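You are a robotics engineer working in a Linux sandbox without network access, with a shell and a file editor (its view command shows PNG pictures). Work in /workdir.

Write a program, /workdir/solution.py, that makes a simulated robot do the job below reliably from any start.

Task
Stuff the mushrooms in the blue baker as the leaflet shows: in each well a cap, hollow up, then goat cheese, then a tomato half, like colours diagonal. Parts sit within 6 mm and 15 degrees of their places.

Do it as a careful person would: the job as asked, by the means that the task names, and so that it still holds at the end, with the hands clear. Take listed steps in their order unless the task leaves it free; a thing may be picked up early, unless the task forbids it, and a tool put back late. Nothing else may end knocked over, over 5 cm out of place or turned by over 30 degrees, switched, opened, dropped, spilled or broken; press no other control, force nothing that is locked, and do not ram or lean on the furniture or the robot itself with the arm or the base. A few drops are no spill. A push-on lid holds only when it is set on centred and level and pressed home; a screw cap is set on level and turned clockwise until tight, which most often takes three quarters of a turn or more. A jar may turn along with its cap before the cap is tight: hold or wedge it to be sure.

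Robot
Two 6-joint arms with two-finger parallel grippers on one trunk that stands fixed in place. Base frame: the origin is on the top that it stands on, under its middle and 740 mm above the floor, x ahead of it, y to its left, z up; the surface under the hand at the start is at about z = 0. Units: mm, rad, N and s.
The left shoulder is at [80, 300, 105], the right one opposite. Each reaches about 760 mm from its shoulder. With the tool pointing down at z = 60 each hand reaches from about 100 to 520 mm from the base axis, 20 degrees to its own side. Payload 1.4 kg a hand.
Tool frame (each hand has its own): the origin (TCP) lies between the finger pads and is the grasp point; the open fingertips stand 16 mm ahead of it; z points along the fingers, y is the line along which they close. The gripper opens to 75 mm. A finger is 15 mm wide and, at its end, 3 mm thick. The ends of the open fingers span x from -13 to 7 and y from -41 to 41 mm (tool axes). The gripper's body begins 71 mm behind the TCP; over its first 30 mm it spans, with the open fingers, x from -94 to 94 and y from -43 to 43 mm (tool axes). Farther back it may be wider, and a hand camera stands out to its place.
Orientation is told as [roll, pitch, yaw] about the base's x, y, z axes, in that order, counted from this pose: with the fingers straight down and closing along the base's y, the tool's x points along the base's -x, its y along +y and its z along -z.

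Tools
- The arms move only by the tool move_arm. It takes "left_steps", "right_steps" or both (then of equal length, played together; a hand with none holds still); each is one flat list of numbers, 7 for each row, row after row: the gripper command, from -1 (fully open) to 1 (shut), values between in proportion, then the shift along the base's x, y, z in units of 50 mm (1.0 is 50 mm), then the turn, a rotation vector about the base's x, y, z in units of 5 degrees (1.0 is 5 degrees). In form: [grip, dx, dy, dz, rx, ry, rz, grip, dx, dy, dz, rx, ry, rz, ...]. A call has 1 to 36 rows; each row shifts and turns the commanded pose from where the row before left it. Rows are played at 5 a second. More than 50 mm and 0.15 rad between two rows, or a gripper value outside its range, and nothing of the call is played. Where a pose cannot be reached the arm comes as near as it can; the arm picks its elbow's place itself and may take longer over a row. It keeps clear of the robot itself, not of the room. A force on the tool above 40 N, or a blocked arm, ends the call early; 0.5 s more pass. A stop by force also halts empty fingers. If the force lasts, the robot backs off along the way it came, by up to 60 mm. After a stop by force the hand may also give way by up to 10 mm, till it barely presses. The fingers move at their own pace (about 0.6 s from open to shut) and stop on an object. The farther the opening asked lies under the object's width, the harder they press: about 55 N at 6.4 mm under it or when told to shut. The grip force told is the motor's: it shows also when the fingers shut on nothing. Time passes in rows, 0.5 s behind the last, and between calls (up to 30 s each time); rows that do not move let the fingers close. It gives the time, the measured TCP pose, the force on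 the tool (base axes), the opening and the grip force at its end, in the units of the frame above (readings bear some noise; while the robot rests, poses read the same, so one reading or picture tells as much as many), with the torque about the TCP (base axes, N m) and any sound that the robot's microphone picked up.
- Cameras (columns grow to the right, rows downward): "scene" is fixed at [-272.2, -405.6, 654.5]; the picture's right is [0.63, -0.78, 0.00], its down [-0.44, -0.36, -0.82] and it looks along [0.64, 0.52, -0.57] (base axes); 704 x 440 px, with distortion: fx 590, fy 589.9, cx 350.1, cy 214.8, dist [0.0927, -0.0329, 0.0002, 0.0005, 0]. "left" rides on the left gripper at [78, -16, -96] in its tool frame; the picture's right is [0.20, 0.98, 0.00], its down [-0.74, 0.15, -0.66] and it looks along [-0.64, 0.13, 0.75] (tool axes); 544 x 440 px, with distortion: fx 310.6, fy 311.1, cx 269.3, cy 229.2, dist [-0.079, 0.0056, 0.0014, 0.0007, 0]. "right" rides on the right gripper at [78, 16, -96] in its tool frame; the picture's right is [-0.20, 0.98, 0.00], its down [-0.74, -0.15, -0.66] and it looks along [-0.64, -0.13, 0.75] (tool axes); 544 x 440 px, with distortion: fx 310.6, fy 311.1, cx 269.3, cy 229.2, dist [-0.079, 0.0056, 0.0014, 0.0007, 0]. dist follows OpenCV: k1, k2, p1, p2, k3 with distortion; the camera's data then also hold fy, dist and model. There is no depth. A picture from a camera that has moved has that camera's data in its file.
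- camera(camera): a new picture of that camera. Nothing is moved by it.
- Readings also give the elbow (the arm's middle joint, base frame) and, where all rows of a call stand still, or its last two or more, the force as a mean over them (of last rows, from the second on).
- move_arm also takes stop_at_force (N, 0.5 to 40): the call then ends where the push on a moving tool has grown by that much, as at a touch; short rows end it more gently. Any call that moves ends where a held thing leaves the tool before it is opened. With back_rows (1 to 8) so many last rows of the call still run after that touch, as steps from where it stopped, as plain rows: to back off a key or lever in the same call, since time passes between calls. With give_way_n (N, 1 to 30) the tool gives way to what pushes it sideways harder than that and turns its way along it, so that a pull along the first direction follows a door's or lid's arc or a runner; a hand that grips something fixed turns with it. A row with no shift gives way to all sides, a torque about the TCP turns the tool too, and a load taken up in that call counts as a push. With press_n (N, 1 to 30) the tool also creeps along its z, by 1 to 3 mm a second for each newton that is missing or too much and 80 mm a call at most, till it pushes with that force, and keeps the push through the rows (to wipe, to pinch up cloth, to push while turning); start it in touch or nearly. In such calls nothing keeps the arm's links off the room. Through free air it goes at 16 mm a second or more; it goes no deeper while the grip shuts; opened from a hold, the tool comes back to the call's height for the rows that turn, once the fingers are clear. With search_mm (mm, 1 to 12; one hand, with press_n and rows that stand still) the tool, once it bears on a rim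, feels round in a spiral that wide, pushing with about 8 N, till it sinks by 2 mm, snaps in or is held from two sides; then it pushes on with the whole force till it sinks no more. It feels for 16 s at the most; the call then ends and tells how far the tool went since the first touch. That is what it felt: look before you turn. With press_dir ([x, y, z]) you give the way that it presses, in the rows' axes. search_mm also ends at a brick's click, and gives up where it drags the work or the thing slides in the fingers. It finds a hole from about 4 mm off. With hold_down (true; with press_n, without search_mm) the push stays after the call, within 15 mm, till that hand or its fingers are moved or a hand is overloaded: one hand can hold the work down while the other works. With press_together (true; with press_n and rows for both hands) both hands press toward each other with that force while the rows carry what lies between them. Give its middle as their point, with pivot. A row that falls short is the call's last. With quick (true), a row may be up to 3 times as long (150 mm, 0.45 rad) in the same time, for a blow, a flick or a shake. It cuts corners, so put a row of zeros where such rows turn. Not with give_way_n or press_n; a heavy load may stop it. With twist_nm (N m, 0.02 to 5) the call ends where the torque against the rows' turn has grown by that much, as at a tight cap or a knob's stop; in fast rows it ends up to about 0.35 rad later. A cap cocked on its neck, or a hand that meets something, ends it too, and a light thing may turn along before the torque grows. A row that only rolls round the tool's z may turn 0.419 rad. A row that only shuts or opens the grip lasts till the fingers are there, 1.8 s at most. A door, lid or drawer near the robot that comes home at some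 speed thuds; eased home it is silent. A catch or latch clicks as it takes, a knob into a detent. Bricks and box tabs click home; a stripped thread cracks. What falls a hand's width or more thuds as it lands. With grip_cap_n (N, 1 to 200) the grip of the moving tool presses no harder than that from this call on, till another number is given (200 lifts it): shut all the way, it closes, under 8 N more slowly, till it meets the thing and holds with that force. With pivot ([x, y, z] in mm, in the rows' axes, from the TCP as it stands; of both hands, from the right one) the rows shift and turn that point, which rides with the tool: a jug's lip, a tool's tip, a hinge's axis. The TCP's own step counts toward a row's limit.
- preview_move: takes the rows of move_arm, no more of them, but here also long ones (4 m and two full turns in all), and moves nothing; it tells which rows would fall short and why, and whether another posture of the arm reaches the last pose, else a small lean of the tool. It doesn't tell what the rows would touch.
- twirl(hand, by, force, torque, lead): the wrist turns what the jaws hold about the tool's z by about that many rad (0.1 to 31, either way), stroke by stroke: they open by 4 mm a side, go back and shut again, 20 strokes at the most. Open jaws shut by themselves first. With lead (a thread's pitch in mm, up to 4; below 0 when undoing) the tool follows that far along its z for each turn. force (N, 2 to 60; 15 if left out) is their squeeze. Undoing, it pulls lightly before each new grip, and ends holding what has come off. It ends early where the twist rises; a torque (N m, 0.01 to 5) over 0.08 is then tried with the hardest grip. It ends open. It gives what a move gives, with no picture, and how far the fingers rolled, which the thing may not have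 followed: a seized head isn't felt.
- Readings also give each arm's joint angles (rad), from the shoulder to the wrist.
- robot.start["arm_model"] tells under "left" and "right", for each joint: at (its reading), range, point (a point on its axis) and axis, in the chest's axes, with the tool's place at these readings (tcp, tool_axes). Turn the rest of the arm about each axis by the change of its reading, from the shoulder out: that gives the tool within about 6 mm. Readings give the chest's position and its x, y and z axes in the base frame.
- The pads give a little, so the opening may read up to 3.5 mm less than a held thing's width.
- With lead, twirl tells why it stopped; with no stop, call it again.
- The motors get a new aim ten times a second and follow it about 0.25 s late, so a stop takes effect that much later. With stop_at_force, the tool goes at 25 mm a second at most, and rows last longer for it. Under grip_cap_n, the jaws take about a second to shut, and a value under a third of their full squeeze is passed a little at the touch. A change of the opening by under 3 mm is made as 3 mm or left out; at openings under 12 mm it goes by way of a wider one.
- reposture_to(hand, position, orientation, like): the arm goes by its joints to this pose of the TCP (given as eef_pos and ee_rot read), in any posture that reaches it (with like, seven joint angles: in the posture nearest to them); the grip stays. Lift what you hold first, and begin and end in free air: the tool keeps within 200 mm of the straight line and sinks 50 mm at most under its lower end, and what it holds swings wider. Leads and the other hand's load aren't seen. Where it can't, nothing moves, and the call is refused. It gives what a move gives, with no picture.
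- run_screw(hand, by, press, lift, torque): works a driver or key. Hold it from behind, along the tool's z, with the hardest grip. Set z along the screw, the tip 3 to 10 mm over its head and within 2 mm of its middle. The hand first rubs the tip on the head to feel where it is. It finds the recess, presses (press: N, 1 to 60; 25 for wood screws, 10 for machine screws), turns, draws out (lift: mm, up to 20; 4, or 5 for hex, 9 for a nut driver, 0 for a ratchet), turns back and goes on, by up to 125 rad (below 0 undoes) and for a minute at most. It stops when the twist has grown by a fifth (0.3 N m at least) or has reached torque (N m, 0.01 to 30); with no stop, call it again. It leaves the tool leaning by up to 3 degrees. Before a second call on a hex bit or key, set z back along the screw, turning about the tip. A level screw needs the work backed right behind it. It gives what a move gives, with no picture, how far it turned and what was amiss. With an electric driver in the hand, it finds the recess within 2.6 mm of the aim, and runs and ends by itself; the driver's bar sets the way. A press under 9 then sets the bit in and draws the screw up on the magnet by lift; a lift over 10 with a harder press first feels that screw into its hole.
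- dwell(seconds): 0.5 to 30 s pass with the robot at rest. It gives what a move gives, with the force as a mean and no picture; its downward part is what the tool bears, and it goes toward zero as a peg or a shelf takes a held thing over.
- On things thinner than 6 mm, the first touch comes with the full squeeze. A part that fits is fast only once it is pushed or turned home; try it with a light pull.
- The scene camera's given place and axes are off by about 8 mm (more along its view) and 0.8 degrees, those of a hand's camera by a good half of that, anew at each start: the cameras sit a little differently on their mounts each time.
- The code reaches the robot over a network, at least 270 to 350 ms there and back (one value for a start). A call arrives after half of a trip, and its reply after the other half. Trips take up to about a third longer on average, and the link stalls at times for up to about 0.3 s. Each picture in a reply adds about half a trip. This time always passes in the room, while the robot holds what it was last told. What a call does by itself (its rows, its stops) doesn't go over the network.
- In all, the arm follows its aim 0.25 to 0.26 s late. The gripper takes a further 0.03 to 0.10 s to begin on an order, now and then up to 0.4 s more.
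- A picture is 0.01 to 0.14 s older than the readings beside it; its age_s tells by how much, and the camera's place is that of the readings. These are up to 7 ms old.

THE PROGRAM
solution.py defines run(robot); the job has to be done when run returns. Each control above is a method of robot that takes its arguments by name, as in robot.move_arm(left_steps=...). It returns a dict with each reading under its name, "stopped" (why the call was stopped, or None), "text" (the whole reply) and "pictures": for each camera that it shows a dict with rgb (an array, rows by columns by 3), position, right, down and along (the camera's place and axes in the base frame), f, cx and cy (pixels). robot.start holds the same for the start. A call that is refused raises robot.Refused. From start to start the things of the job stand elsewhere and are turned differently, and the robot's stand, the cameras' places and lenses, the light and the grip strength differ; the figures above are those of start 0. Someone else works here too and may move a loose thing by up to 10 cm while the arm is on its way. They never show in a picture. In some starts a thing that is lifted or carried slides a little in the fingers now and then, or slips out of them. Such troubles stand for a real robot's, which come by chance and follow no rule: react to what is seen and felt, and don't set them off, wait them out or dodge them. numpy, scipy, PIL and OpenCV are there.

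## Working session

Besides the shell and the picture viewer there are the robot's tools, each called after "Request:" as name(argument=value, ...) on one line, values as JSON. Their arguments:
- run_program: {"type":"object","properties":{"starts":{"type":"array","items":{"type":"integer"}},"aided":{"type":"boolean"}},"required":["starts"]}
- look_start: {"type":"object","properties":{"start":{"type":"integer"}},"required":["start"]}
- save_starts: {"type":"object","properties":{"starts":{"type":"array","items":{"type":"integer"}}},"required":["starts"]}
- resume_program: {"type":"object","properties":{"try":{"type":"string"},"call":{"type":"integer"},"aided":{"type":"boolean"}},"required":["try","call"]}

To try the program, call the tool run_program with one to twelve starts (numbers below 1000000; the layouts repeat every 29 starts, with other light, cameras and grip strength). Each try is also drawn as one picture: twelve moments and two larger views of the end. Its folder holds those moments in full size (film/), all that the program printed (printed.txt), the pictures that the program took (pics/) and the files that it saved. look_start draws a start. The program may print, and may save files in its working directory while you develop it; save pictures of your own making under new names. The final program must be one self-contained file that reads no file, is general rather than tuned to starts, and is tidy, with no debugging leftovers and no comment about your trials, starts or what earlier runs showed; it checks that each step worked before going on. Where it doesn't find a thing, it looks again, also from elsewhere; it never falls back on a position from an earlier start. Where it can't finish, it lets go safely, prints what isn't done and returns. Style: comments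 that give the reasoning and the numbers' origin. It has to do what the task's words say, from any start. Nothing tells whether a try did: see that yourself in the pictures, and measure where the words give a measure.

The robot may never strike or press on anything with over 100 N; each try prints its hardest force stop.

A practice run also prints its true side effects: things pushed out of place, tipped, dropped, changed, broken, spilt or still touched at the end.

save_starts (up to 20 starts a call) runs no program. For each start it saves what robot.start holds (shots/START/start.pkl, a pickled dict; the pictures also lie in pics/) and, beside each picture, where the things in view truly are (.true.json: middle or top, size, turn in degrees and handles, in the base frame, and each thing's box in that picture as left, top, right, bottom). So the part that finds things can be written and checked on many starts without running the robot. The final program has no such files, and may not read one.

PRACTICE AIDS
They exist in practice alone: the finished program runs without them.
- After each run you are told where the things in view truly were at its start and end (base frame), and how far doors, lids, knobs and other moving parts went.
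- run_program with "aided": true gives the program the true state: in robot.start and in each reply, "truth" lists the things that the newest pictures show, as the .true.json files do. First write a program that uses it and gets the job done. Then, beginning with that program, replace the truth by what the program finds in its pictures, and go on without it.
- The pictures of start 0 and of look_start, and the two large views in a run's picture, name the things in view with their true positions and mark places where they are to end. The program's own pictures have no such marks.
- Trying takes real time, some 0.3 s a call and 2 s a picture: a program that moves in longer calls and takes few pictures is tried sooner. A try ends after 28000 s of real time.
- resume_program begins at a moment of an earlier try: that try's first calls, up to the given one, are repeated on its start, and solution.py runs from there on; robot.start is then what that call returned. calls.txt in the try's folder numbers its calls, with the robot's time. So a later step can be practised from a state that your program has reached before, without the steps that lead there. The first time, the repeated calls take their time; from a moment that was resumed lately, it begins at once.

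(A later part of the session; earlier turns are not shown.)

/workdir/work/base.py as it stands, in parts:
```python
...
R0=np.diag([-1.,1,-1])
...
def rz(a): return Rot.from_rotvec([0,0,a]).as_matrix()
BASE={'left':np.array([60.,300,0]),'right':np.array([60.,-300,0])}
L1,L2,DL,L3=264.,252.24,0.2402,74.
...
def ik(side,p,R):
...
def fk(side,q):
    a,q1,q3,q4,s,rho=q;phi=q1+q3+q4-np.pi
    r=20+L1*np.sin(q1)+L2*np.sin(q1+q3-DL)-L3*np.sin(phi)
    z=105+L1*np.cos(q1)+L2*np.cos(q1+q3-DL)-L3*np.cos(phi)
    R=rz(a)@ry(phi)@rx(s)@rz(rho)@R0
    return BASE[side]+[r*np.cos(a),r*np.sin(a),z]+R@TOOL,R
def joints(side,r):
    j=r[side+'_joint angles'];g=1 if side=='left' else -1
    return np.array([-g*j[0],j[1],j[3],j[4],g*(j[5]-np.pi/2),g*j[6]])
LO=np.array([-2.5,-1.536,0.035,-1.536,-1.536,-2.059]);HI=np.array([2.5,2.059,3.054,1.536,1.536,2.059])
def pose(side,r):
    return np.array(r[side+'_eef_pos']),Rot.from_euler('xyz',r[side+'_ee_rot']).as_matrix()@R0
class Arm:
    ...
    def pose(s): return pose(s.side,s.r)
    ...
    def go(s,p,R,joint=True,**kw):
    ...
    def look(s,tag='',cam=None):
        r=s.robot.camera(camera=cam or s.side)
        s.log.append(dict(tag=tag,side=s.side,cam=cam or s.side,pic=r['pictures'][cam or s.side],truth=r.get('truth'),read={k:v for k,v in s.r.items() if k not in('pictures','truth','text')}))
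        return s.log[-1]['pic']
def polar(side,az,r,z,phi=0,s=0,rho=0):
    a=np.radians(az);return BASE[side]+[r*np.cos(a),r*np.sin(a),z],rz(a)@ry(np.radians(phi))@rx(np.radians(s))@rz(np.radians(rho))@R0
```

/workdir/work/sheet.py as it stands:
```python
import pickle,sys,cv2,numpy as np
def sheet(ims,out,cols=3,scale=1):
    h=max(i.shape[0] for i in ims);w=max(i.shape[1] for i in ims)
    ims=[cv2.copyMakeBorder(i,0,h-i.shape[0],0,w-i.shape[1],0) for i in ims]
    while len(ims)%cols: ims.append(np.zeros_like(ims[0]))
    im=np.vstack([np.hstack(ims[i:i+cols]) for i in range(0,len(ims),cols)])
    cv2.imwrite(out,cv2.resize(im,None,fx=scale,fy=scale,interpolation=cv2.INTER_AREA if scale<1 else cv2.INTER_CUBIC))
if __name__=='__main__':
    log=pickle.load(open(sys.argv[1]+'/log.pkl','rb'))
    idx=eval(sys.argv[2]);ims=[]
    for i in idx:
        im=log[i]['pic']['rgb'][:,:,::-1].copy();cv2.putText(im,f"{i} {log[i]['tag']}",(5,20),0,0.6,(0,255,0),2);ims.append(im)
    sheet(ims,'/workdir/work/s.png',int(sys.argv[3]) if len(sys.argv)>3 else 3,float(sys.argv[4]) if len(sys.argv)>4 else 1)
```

View /workdir/work/s.png

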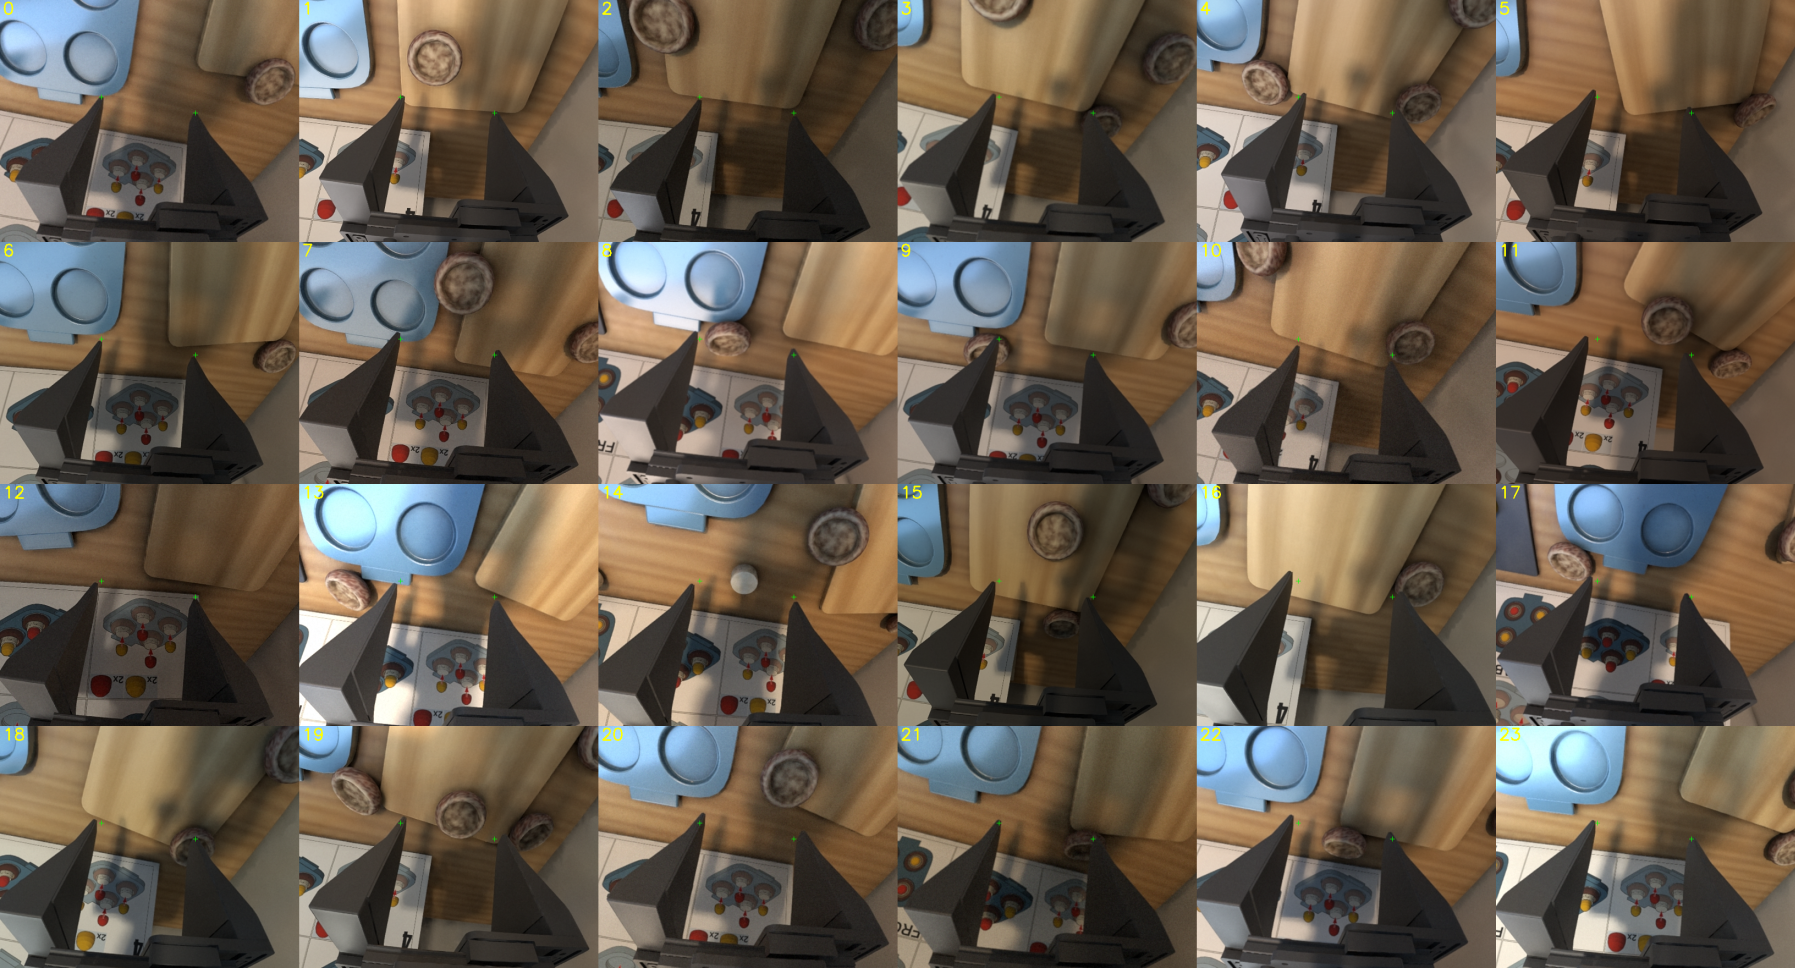

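```bash
cd /workdir
cat > work/cam.py <<'E'
import numpy as np, cv2
class Cam:
    def __init__(s,pic,R=None,t=None):
        s.rgb=pic['rgb'];s.K=np.array([[pic['f'],0,pic['cx']],[0,pic['fy'],pic['cy']],[0,0,1.]]);s.d=np.array(pic['dist'],float)
        M=np.array([pic['right'],pic['down'],pic['along']]).T;u,_,v=np.linalg.svd(M)
        s.R=u@v if R is None else R;s.t=np.array(pic['position'],float) if t is None else t
    def pc(s,X):
        x,y=X[...,0]/X[...,2],X[...,1]/X[...,2];r2=x*x+y*y;k1,k2,p1,p2,k3=s.d
        g=1+r2*(k1+r2*(k2+r2*k3))
        return np.stack([s.K[0,0]*(x*g+2*p1*x*y+p2*(r2+2*x*x))+s.K[0,2],s.K[1,1]*(y*g+p1*(r2+2*y*y)+2*p2*x*y)+s.K[1,2]],-1)
    def proj(s,P): return s.pc((np.asarray(P,float)-s.t)@s.R)
    def rayc(s,uv):
        uv=np.asarray(uv,float)
        x=cv2.undistortPointsIter(uv.reshape(-1,1,2),s.K,s.d,None,None,(3,20,1e-6)).reshape(uv.shape)
        return np.concatenate([x,np.ones(x.shape[:-1]+(1,))],-1)
    def ray(s,uv): return s.rayc(uv)@s.R.T
    def onz(s,uv,z):
        d=s.ray(uv);return s.t+d*((z-s.t[2])/d[...,2])[...,None]
    def top(s,x0,x1,y0,y1,z,res=1):
        X,Y=np.meshgrid(np.arange(x1,x0,-res),np.arange(y1,y0,-res),indexing='ij')
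        C=(np.stack([X,Y,X*0+z],-1)-s.t)@s.R
        uv=s.pc(C).astype(np.float32);uv[(C[...,2]<1)|(np.hypot(C[...,0],C[...,1])>1.4*C[...,2])]=-5
        return cv2.remap(s.rgb,uv[...,0],uv[...,1],cv2.INTER_CUBIC)
E
cat > work/t2.py <<'E'
import pickle,cv2,numpy as np,sys
sys.path.insert(0,'work')
from sheet import sheet
from cam import Cam
log=pickle.load(open('runs/005_start0/log.pkl','rb'))
ims=[]
for i in (0,3,8,11,12,14):
    c=Cam(log[i]['pic']);im=c.top(356-135,356+135,181-135,181+135,15,0.5)[:,:,::-1].copy()
    a=np.radians(3);R=np.array([[np.cos(a),-np.sin(a)],[np.sin(a),np.cos(a)]])
    for sx in(-1,1):
        for sy in (-1,1):
            p=R@[42*sx,42*sy];cv2.circle(im,(int(270-2*p[1]),int(270-2*p[0])),60,(0,255,0),1)
    ims.append(im)
sheet(ims,'work/s.png',3,1)
E
python3 work/t2.py
```

```text
(no output)
```

View /workdir/work/s.png

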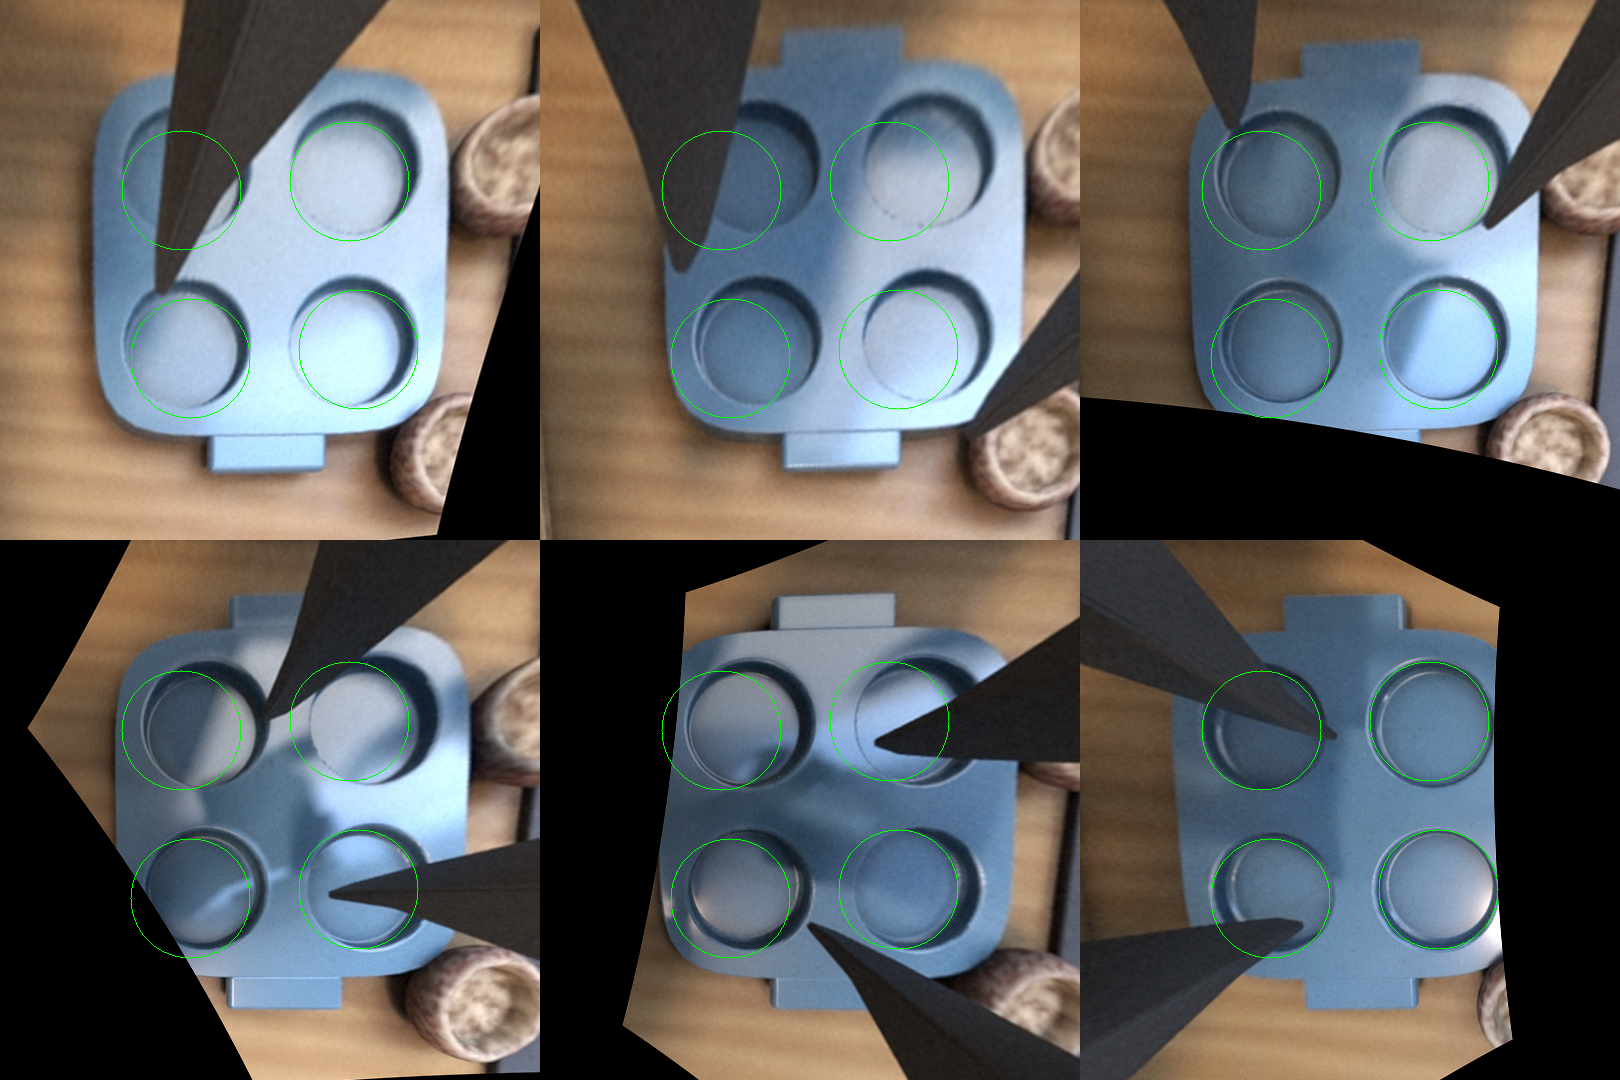

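```bash
cd /workdir; cat > work/bfit.py <<'E'
import pickle,cv2,numpy as np,sys
sys.path.insert(0,'/workdir/work')
from sheet import sheet
from cam import Cam
from base import rz,pose,joints,fk
from scipy.spatial.transform import Rotation as Rot
from scipy.optimize import least_squares
from scipy.ndimage import map_coordinates
def model(g):
    # points, outward normals, kind
    sp,Rr,Rf,zf,n,hw,zo=g
    P=[];N=[];K=[]
    a=np.arange(48)*2*np.pi/48;u=np.c_[np.cos(a),np.sin(a),0*a]
    for sx in(-1,1):
        for sy in(-1,1):
            c=np.array([sx*sp,sy*sp,0])
            P+=[c+u*Rr+[0,0,15],c+u*Rf+[0,0,zf]];N+=[u,u];K+=[np.zeros(48),np.ones(48)]
    a=np.arange(160)*2*np.pi/160;u=np.c_[np.cos(a),np.sin(a),0*a]
    r=hw/(abs(u[:,0])**n+abs(u[:,1])**n)**(1/n);p=u*r[:,None]
    nn=np.sign(p)*abs(p/hw)**(n-1);nn/=np.linalg.norm(nn,axis=1)[:,None]
    P+=[p+[0,0,zo],p];N+=[nn,nn];K+=[np.full(160,2),np.full(160,3)]
    return np.vstack(P),np.vstack(N),np.concatenate(K)
def fingers(rgb):
    m=np.zeros(rgb.shape[:2],np.uint8)
    cv2.fillPoly(m,[np.array([[190,168],[178,168],[130,232],[20,320],[60,440],[544,440],[460,320],[362,197],[348,197],[328,260],[326,365],[160,385],[192,230]])],1)
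    return m>0
def measure(c,Rb,tb,g,rng,fm):
    P,N,K=model(g);Pw=P@Rb.T+tb;Nw=N@Rb.T
    uv=c.proj(Pw);Tw=np.cross([0,0,1],Nw);tt=c.proj(Pw+Tw*.5)-uv;tt/=np.linalg.norm(tt,axis=1)[:,None]
    nn=np.c_[tt[:,1],-tt[:,0]];nn*=np.sign(((c.proj(Pw+Nw*.5)-uv)*nn).sum(1))[:,None]
    v=c.t-Pw;v/=np.linalg.norm(v,axis=1)[:,None];f=(v*Nw).sum(1)
    ok=np.where(K==0,f<0.15,np.where(K==1,f<-0.15,np.where(K==2,f<-0.05,f>0.15)))
    ok&=~((K>=2)&(abs(P[:,1])<34)&(abs(P[:,0])>60))
    s=np.arange(-rng,rng+.1,.5);Q=uv[:,None]+nn[:,None]*s[None,:,None]
    ok&=((Q>2)&(Q<[541,437])).all((1,2))
    ok&=~(map_coordinates(fm.astype(float),[Q[...,1],Q[...,0]],order=0)>0).any(1)
    L=np.log(cv2.GaussianBlur(c.rgb.astype(np.float32),(0,0),0.8)+8)
    lum=map_coordinates(L.mean(2),[Q[...,1],Q[...,0]],order=1)
    b=cv2.GaussianBlur(c.rgb.astype(np.float32),(0,0),0.8);bl=map_coordinates(b[...,2]-b[...,0],[Q[...,1],Q[...,0]],order=1)/60
    sig=np.where((K==0)[:,None],lum,np.where((K==1)[:,None],-lum,-bl))
    d=np.gradient(sig,axis=1);d=cv2.GaussianBlur(d,(5,1),1);j=d[:,1:-1].argmax(1)+1;i=np.arange(len(j))
    y0,y1,y2=d[i,j-1],d[i,j],d[i,j+1];off=s[j]+.25*np.clip((y0-y2)/(y0-2*y1+y2-1e-9),-2,2)
    ok&=y1>0.012
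    return ok,uv+nn*off[:,None],nn,K
def withpose(pic,x):
    c=Cam(pic);c.R=Rot.from_rotvec(x[:3]).as_matrix()@c.R;c.t=c.t+x[3:];return c
def fitone(pic,Rb,tb,g,x=None,fm=None):
    fm=fingers(pic['rgb']) if fm is None else fm
    if x is None:
        # coarse: shift search on blue mask
        c=Cam(pic);im=c.top(tb[0]-140,tb[0]+140,tb[1]-140,tb[1]+140,13,2).astype(float)
        c.rgb=np.dstack([(~fm).astype(np.uint8)*255]*3);vis=c.top(tb[0]-140,tb[0]+140,tb[1]-140,tb[1]+140,13,2)[...,0]>200
        bl=np.where((im[...,2]-im[...,0])/(im.sum(2)+30)>0.045,1.,-1)*vis
        X,Y=np.meshgrid(np.arange(100,-100,-2),np.arange(100,-100,-2),indexing='ij');q=np.stack([X,Y,X*0],-1)@Rb
        tm=(abs(q[...,0]/88)**5+abs(q[...,1]/88)**5<1)
        r=cv2.matchTemplate(bl.astype(np.float32),tm.astype(np.float32),cv2.TM_CCORR);i,j=np.unravel_index(r.argmax(),r.shape)
        x=np.array([0,0,0,2*(i-20),2*(j-20),0.])
    for rng in (12,8,5,3,3):
        ok,q,nn,K=measure(withpose(pic,x),Rb,tb,g,rng,fm);Pw=model(g)[0][ok]@Rb.T+tb
        f=lambda x:np.r_[((withpose(pic,x).proj(Pw)-q[ok])*nn[ok]).sum(1),x[:3]/0.1,x[3:]/20]
        r=least_squares(f,x,loss='cauchy',f_scale=max(0.7,rng/5),x_scale=[.01]*3+[2]*3);x=r.x
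    return x,(ok,q,nn,K),r.fun[:-6]
if __name__=='__main__':
    log=pickle.load(open('runs/005_start0/log.pkl','rb'))
    Rb=rz(np.radians(3));tb=np.array([356,181,0.])
    g=np.array([42,31.5,27.5,7,5,88,14.]);idx=(0,3,8,9,10,11,12,13,14);X={i:None for i in idx}
    for it in range(3):
        M={}
        for i in idx: X[i],M[i],res=fitone(log[i]['pic'],Rb,tb,g,X[i])
        def f(v):
            g=v[:7].copy();P=model(g)[0]@Rb.T+tb;out=[[(g[5]-88)*1000]]
            for k,i in enumerate(idx):
                ok,q,nn,K=M[i];out.append(((withpose(log[i]['pic'],v[7+6*k:13+6*k]).proj(P[ok])-q[ok])*nn[ok]).sum(1))
            return np.concatenate(out)
        r=least_squares(f,np.r_[g,np.concatenate([X[i] for i in idx])],loss='cauchy',f_scale=0.7,x_scale='jac',max_nfev=15);g=r.x[:7];print(g.round(2),np.median(abs(r.fun)))
        for k,i in enumerate(idx):X[i]=r.x[7+6*k:13+6*k]
    ims=[]
    for i in idx:
        c=withpose(log[i]['pic'],X[i]);print(i,np.degrees(X[i][:3]).round(2),X[i][3:].round(1),joints('left',log[i]['read']).round(2),M[i][0].sum())
        im=cv2.resize(c.rgb[:,:,::-1],None,fx=1.6,fy=1.6,interpolation=cv2.INTER_CUBIC)
        for p in c.proj(model(g)[0][M[i][0]]@Rb.T+tb): cv2.circle(im,tuple(((p+.5)*1.6).astype(int)),1,(0,0,255),-1)
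        ims.append(im[:560])
    sheet([ims[k] for k in (2,4,5,8)],'work/s.png',2,1)
E
python3 work/bfit.py
```

```text
[42.   31.33 28.75  9.01  4.81 88.   16.61] 0.27487730019839296
[42.01 31.33 28.98  8.6   4.81 88.   16.36] 0.26846077560732495
[42.01 31.33 28.97  8.61  4.81 88.   16.36] 0.2711118245612374
0 [-0.13  2.86  2.26] [ 1.7 -6.7  8.9] [-0.   -0.09  1.74  1.49 -0.    0.  ] 236
3 [2.02 2.21 2.61] [-0.6 -3.1  8. ] [-0.53 -0.1   1.76  1.48 -0.    0.01] 248
8 [1.43 2.75 2.32] [ 0.9 -2.7  9. ] [-0.39  0.3   1.5   1.33  0.01  0.03] 301
9 [1.44 2.69 2.28] [ 0.9 -3.2  9.1] [-0.39  0.32  1.63  1.19  0.    0.04] 284
10 [1.59 2.73 2.46] [ 1.5 -2.7  9.4] [-0.39  0.35  1.71  1.08  0.    0.04] 262
11 [1.67 1.98 2.61] [-1.5  3.5  7.2] [-0.49  0.31  1.73  1.11 -0.   -0.72] 272
12 [1.49 2.05 2.46] [-0.2  8.4  4. ] [-0.53  0.19  1.87  1.08 -0.   -1.39] 266
13 [0.85 2.94 2.27] [ 7.3 -4.7  5.8] [-0.28  0.26  1.79  1.1   0.    0.97] 283
14 [0.36 3.   2.12] [10.3 -1.9  2.1] [-0.25  0.16  1.92  1.07  0.    1.65] 240
```

View /workdir/work/s.png

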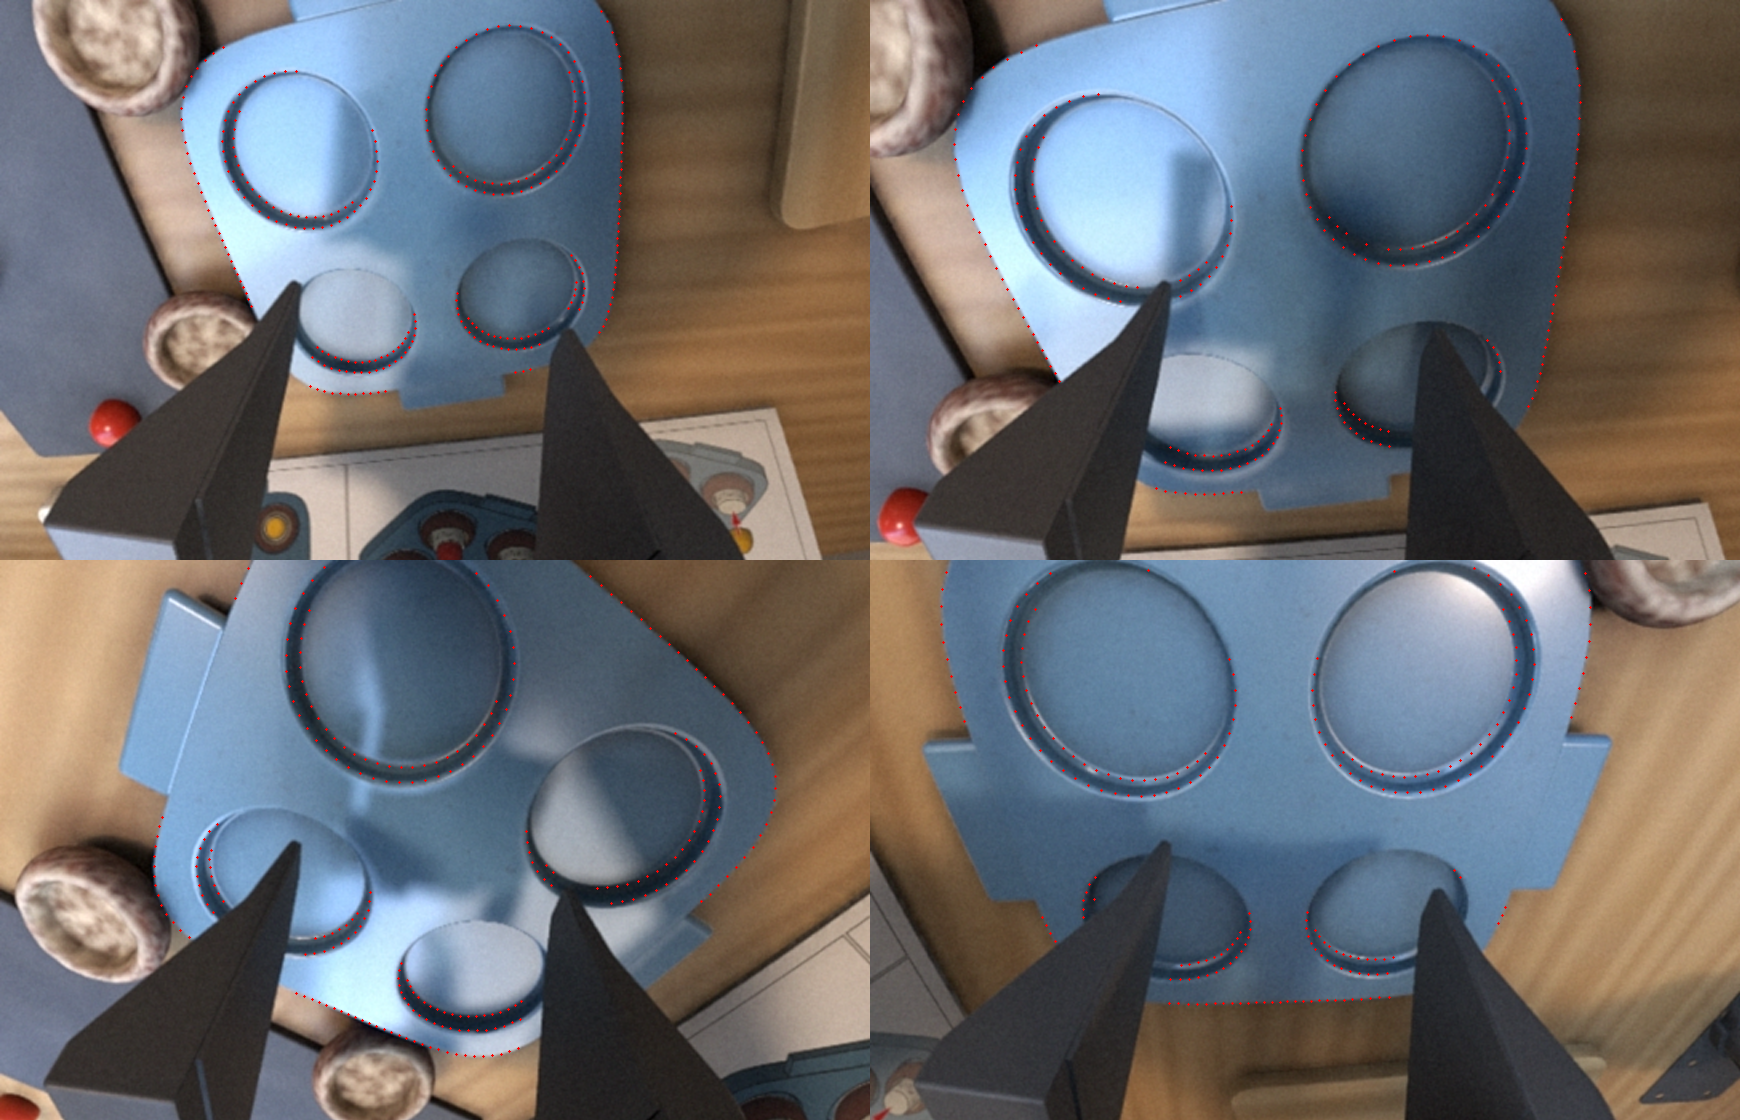

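```bash
cd /workdir; cat > work/t3.py <<'E'
from bfit import *
from base import *
log=pickle.load(open('runs/005_start0/log.pkl','rb'))
Rb=rz(np.radians(3));tb=np.array([356,181,0.])
g=np.array([42,31.33,28.97,8.6,4.81,88,16.36]);tb[2]=-1.36
idx=(0,2,3,4,8,9,10,11,12,13,14,15,16,17,18);D=[]
for i in idx:
    x,M,res=fitone(log[i]['pic'],Rb,tb,g);c=withpose(log[i]['pic'],x);c0=Cam(log[i]['pic'])
    p,R=pose('left',log[i]['read']);q=ik('left',p,R)
    D.append((q,c,R.T@c0.R,R.T@(c0.t-p),M));print(i,M[0].sum(),np.median(abs(res)).round(2),np.degrees(x[:3]).round(2),x[3:].round(1),D[-1][3].round(1))
Rm=D[0][2];tm=D[0][3]
def pred(v,q):
    p,R=fk('left',q+v[:6]);return R@Rot.from_rotvec(v[6:9]).as_matrix()@Rm,p+R@(tm+v[9:12])+v[12:15]
Pw=model(g)[0]@Rb.T+tb
def f(v,w):
    o=[]
    for (q,c,_,_,(ok,uv,nn,K)),i in zip(D,idx):
        c2=Cam(log[i]['pic'],*pred(v,q));o.append(((c2.proj(Pw[ok])-uv[ok])*nn[ok]).sum(1)*0.2)
    return np.r_[np.concatenate(o),v[:6]/0.04,v[6:9]/0.008,v[9:12]/4,v[12:15]/w]
for w in (0.01,5):
    r=least_squares(f,np.zeros(15),args=(w,),loss='soft_l1',f_scale=0.5,x_scale='jac');v=r.x
    print(np.degrees(v[:9]).round(2),v[9:].round(1),np.median(abs(r.fun))*5)
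    for (q,c,*_),i in zip(D,idx):
        R,t=pred(v,q);p0=fk('left',q)[0];p1=fk('left',q+v[:6])[0]+v[12:]
        X=(p1-[0,0,p1[2]]-t)@R
        print(i,np.degrees(Rot.from_matrix(c.R@R.T).as_rotvec()).round(2),(c.t-t).round(1),'at table',(c.R@X+c.t-(R@X+t)).round(1),'tcp err',(p1-p0).round(1))
E
PYTHONPATH=work python3 work/t3.py
```

```text
Traceback (most recent call last):
  File "/workdir/work/t3.py", line 1, in <module>
    from bfit import *
  File "/workdir/work/bfit.py", line 1, in <module>
    import pickle,cv2,numpy as np,sys
ModuleNotFoundError: No module named 'cv2'
```

```bash
cd /workdir; echo "PYTHONPATH=$PYTHONPATH"; python3 work/t3.py
```

```text
0 236 0.25 [-0.13  2.86  2.26] [ 1.7 -6.7  7.5] [ 78.  -16.5 -97.2]
2 143 0.26 [-1.96  2.51  2.34] [ 3. -6.  7.] [ 78.3 -16.6 -96.8]
3 248 0.2 [2.01 2.21 2.6 ] [-0.6 -3.   6.5] [ 77.4 -16.3 -96.9]
4 154 0.38 [3.25 0.75 2.51] [-0.8  4.2  6.6] [ 78.2 -16.  -96.7]
8 301 0.25 [1.43 2.76 2.32] [ 0.9 -2.7  7.6] [ 77.9 -15.4 -97.1]
9 284 0.24 [1.44 2.69 2.28] [ 0.9 -3.2  7.7] [ 78.2 -15.6 -97. ]
10 262 0.3 [1.59 2.73 2.46] [ 1.5 -2.7  8. ] [ 77.4 -16.4 -96.7]
11 272 0.3 [1.67 1.99 2.61] [-1.4  3.5  5.9] [ 78.2 -16.1 -97. ]
12 266 0.31 [1.49 2.04 2.46] [-0.2  8.4  2.7] [ 79.4 -15.7 -97.4]
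13 283 0.29 [0.85 2.95 2.27] [ 7.4 -4.7  4.4] [ 78.3 -16.5 -96.8]
14 241 0.3 [0.36 3.   2.12] [10.3 -1.8  0.7] [ 77.4 -16.8 -96.8]
15 177 0.45 [2.65 1.6  2.42] [1.5 2.7 5.3] [ 78.4 -15.9 -96.7]
16 119 0.59 [3.19 1.9  2.22] [1.1 0.8 6.2] [ 78.5 -16.  -96.8]
17 120 0.31 [1.88 2.02 2.18] [-0.1  2.1  6.2] [ 78.1 -14.7 -96.6]
18 78 0.37 [ 2.33 -4.42  3.68] [ -9.2  -1.8 -12.5] [ 77.8 -16.6 -96.9]
[ 1.31  1.36 -1.28  1.56 -0.57  1.26 -0.69  1.67  0.  ] [ 0.9 -2.5 -7.   0.  -0.  -0. ] 1.7292100030601
0 [-0.22 -0.49 -0.29] [-0.9 -3.8 -3.5] at table [ 1.6 -5.2 -2.9] tcp err [-0.5  1.9  1.5]
2 [-0.74 -0.74 -0.32] [-0.7 -2.7 -6.1] at table [ 2.9 -6.4 -5.8] tcp err [-1.  -0.   3.2]
3 [ 0.22 -0.7   0.17] [-0.6  0.8 -4.7] at table [ 2.8  2.1 -3.8] tcp err [0.5 1.9 1.6]
4 [ 0.17 -0.67 -0.12] [ 2.5  8.4 -6.2] at table [ 5.4  9.1 -5.8] tcp err [0.2 1.  3. ]
8 [ 0.13 -0.37 -0.02] [-0.4 -0.4 -0.8] at table [ 1.   0.1 -0.4] tcp err [ 0.9  4.4 -1. ]
9 [ 0.2  -0.56 -0.18] [-0.9 -1.1 -0.8] at table [ 0.9 -0.6 -0. ] tcp err [ 0.8  4.5 -1.1]
10 [ 0.32 -0.48 -0.08] [ 0.2 -1.5 -0.7] at table [ 1.5 -0.8 -0.1] tcp err [ 0.7  4.5 -1.2]
11 [-0.46  0.15  0.18] [ 1.2  1.1 -1.5] at table [ 0.9 -0.1 -1.1] tcp err [ 0.1  5.2 -1.5]
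12 [-0.28  1.48 -0.03] [ 3.3  2.1 -2.7] at table [-0.9  1.3 -2. ] tcp err [ 0.2  5.8 -1.7]
13 [ 1.62 -0.59 -0.41] [-1.9 -4.9 -3.6] at table [ 0.3 -0.6 -1.2] tcp err [ 2.   4.5 -0.9]
14 [ 2.1   0.52 -0.36] [-0.8 -5.6 -5.6] at table [-1.7  0.4 -2.5] tcp err [ 2.5  5.  -1. ]
15 [ 0.11 -0.81 -0.23] [ 0.6  5.6 -3.9] at table [ 3.2  5.7 -3.1] tcp err [ 2.4  3.4 -0.7]
16 [ 0.79 -0.33 -0.35] [ 0.4  3.5 -2.7] at table [ 1.1  5.3 -2.8] tcp err [ 2.4  3.5 -0.9]
17 [-0.35 -0.45 -0.23] [ 0.8  1.4 -0.2] at table [ 2.1 -0.1  0.6] tcp err [ 1.7  7.1 -3.6]
18 [ 0.35 -6.88  1.05] [ -9.6  -4.  -18.6] at table [ 9.4 -1.6 -9.7] tcp err [ 1.6  7.1 -3.5]
[ 0.21 -0.12  0.12  3.13 -0.29  1.99 -0.05 -0.14 -0.04] [ 4.5 -0.4 -0.7 14.6 -0.6 -0.5] 0.7382527869225963
0 [ 0.05 -0.14  0.02] [-1.1 -1.4  0.1] at table [-0.5 -1.1  0.3] tcp err [ 1.1 -2.3  2.3]
2 [-0.6  -0.32 -0.02] [-2.5  3.2 -0.6] at table [-1.   0.6 -0.7] tcp err [ 2.6 -7.2  2. ]
3 [ 0.62 -0.53  0.48] [-2.  -4.3 -1.1] at table [ 0.7 -0.7 -0.6] tcp err [2.1 4.8 2.3]
4 [ 0.59 -0.76  0.2 ] [-5.5 -3.4 -1.1] at table [-2.  -0.6 -1.1] tcp err [ 7.2 10.8  2.2]
8 [ 0.49 -0.12  0.31] [-0.6 -1.6  0.2] at table [-0.1  0.8  0.3] tcp err [1.6 3.4 2.3]
9 [ 0.53 -0.29  0.15] [-1.1 -1.9  0.2] at table [-0.1  0.   0.5] tcp err [1.6 3.3 2.4]
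10 [ 0.64 -0.21  0.24] [-0.1 -2.4 -0. ] at table [ 0.5 -0.3  0.2] tcp err [1.7 3.3 2.5]
11 [ 0.49 -0.91  0.44] [-2.7 -1.8 -0.6] at table [ 0.4 -0.1 -0.5] tcp err [1.2 5.5 1.9]
12 [ 0.24 -0.83  0.24] [-3.2 -0.2  0.6] at table [-0.5  0.5  0.1] tcp err [1.4 7.1 0.3]
13 [ 0.19 -0.16 -0.  ] [-0.3 -0.9 -0.1] at table [ 0.1 -0.4  0.3] tcp err [2.7 2.2 1.5]
14 [-0.27  0.03  0.07] [-0.5  1.2  0.9] at table [-0.7  0.4  0.5] tcp err [ 3.1  2.8 -0.1]
15 [ 0.53 -0.75  0.08] [-1.8 -1.5 -2.8] at table [ 0.8  0.4 -2.3] tcp err [4.5 8.4 2.6]
16 [ 1.23 -0.29 -0.03] [-2.1 -3.5 -1.4] at table [-1.3 -0.1 -2. ] tcp err [4.4 8.4 2.2]
17 [ 0.26 -0.61  0.09] [-1.3 -0.7 -2. ] at table [ 0.9  0.3 -1.4] tcp err [2.9 6.7 2.4]
18 [ 0.94 -7.04  1.38] [-11.7  -5.9 -20.6] at table [  8.3  -1.6 -11.9] tcp err [3.  6.6 2.7]
```

View /workdir/work/s.png

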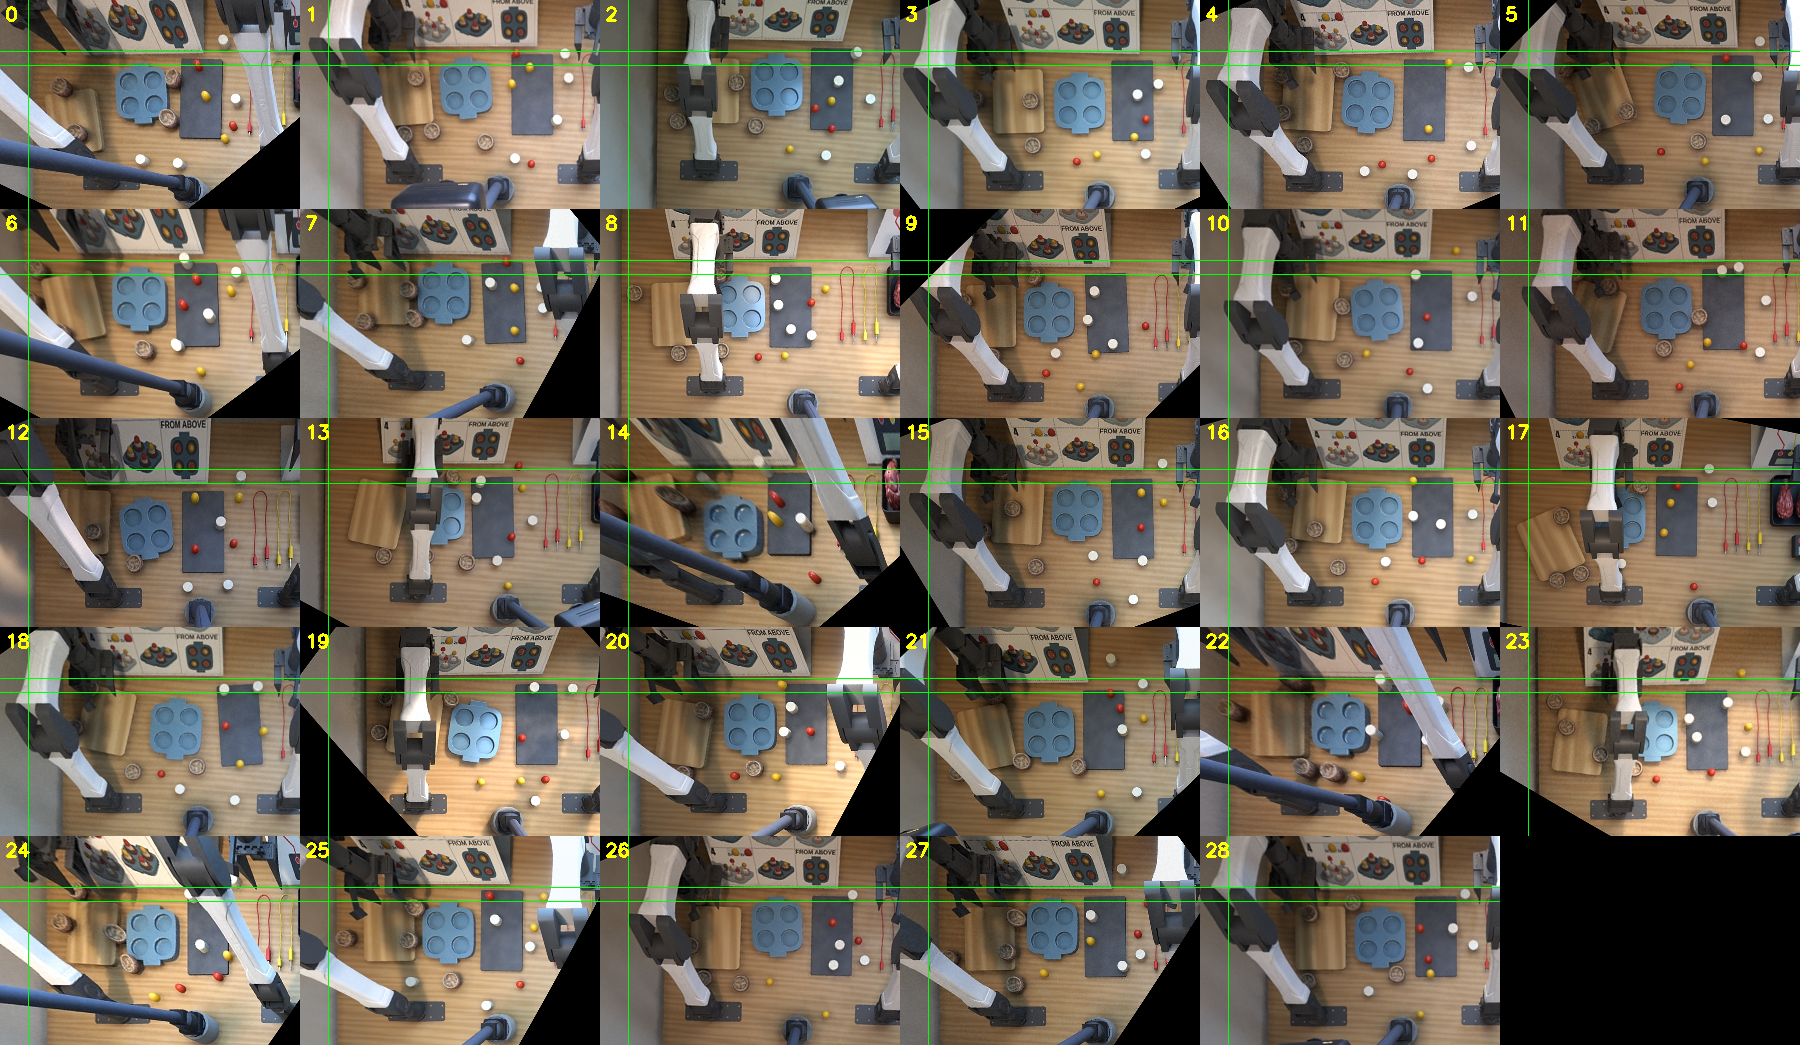

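```bash
cd /workdir
cat > work/e2.py <<'E'
HAND=np.array([[x,y,z] for x,y,z in [(0,41,16),(0,-41,16),(-94,60,-71),(-94,-60,-71),(10,60,-71),(10,-60,-71),(95,0,-96),(-44,0,-166),(-110,0,-170),(-44,0,-260)]],float)
def safe(side,q,zmin=50):
    p,R=fk(side,q);P=HAND@R.T+p
    if P[:,2].min()<zmin: return False
    if ((P[:,0]>470+0.5*P[:,2])&(P[:,2]<290)).any(): return False
    if P[:,1].max()>470 or P[:,1].min()<-400: return False
    if (np.hypot(P[:,0],P[:,1])<110).any(): return False
    if (np.hypot(*(P[:,:2]-BASE[side][:2]).T)<95).any(): return False
    return True
def run(robot):
    log=[];A={s:Arm(robot,s,log) for s in('left','right')}
    T=robot.start['truth'];b=np.array([t for t in T if 'baker' in t['name']][0]['centre'])
    rng=np.random.default_rng(int(b[0]))
    for side in('left','right'):
        a=A[side];pic=robot.start['pictures'][side];p,R=a.pose
        ax=R.T@pic['along'];dn=R.T@pic['down'];tm=R.T@(pic['position']-p);aim=ax-0.3*dn;aim/=np.linalg.norm(aim)
        a.go(*polar(side,0,220,160));q=ik(side,*a.pose)
        n=0
        while n<(22 if side=='left' else 10):
            q1=np.array([rng.uniform(-1.5,1.5),rng.uniform(-.7,1.2),rng.uniform(.5,2.6),0,rng.normal()*.35,rng.uniform(-1.9,1.9)])
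            q1[3]=np.pi+rng.uniform(-.7,.2)-q1[1]-q1[2]
            if (q1<LO+.05).any() or (q1>HI-.05).any(): continue
            p,R=fk(side,q1);c=p+R@tm;d=b-c;D=np.linalg.norm(d)
            if D<170 or D>420 or d@R@aim/D<0.985 or -d[2]/D<0.6: continue
            if not all(safe(side,q+(q1-q)*u) for u in np.linspace(0,1,12)): continue
            a.grip=[-1,-1,0,1][n%4];a.go(p,R);a.look('cal');q=q1;n+=1
        if side=='left':
            a.grip=-1
            a.go(*polar(side,-20,220,150))
            P=np.array([b[0]-20,b[1],70]);R=rz(np.arctan2(b[1]-300,b[0]-60))@R0
            for d in([0,0,30],[0,0,-20],[25,0,0],[-25,0,0],[0,25,0],[0,-25,0]):
                a.go(P+d,R);a.go(P,R);a.look('rep')
            a.go(*polar(side,20,220,160))
    pickle.dump(log,open('log.pkl','wb'))
E
cat work/base.py work/e2.py > solution.py; cat > work/fake.py <<'E'
import sys,pickle,json,time;sys.path.insert(0,'/workdir')
import solution as S,numpy as np
from scipy.spatial.transform import Rotation as Rot
class F:
    def __init__(s,i):
        s.start=pickle.load(open(f'/workdir/shots/{i}/start.pkl','rb'));s.start['truth']=json.load(open(f'/workdir/shots/{i}/pics/000_scene.true.json'))['things'];s.r=dict(s.start)
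    def move_arm(s,**k):
        r=dict(s.r)
        for side in('left','right'):
            if side+'_steps' in k:
                p=np.array(r[side+'_eef_pos']);R=Rot.from_euler('xyz',r[side+'_ee_rot'])
                for row in np.reshape(k[side+'_steps'],(-1,7)): p=p+row[1:4]*50;R=Rot.from_rotvec(row[4:]*np.radians(5))*R
                r[side+'_eef_pos']=p;r[side+'_ee_rot']=R.as_euler('xyz')
        s.r=r;return r
    def camera(s,camera): return s.start
import os;os.chdir('/tmp');t=time.time();S.run(F(int(sys.argv[1])));print(time.time()-t)
E
for i in 1 2 19; do timeout 170 python3 work/fake.py $i | tail -1; done
```

```text
0.6118228435516357
0.6777694225311279
0.5255146026611328
```

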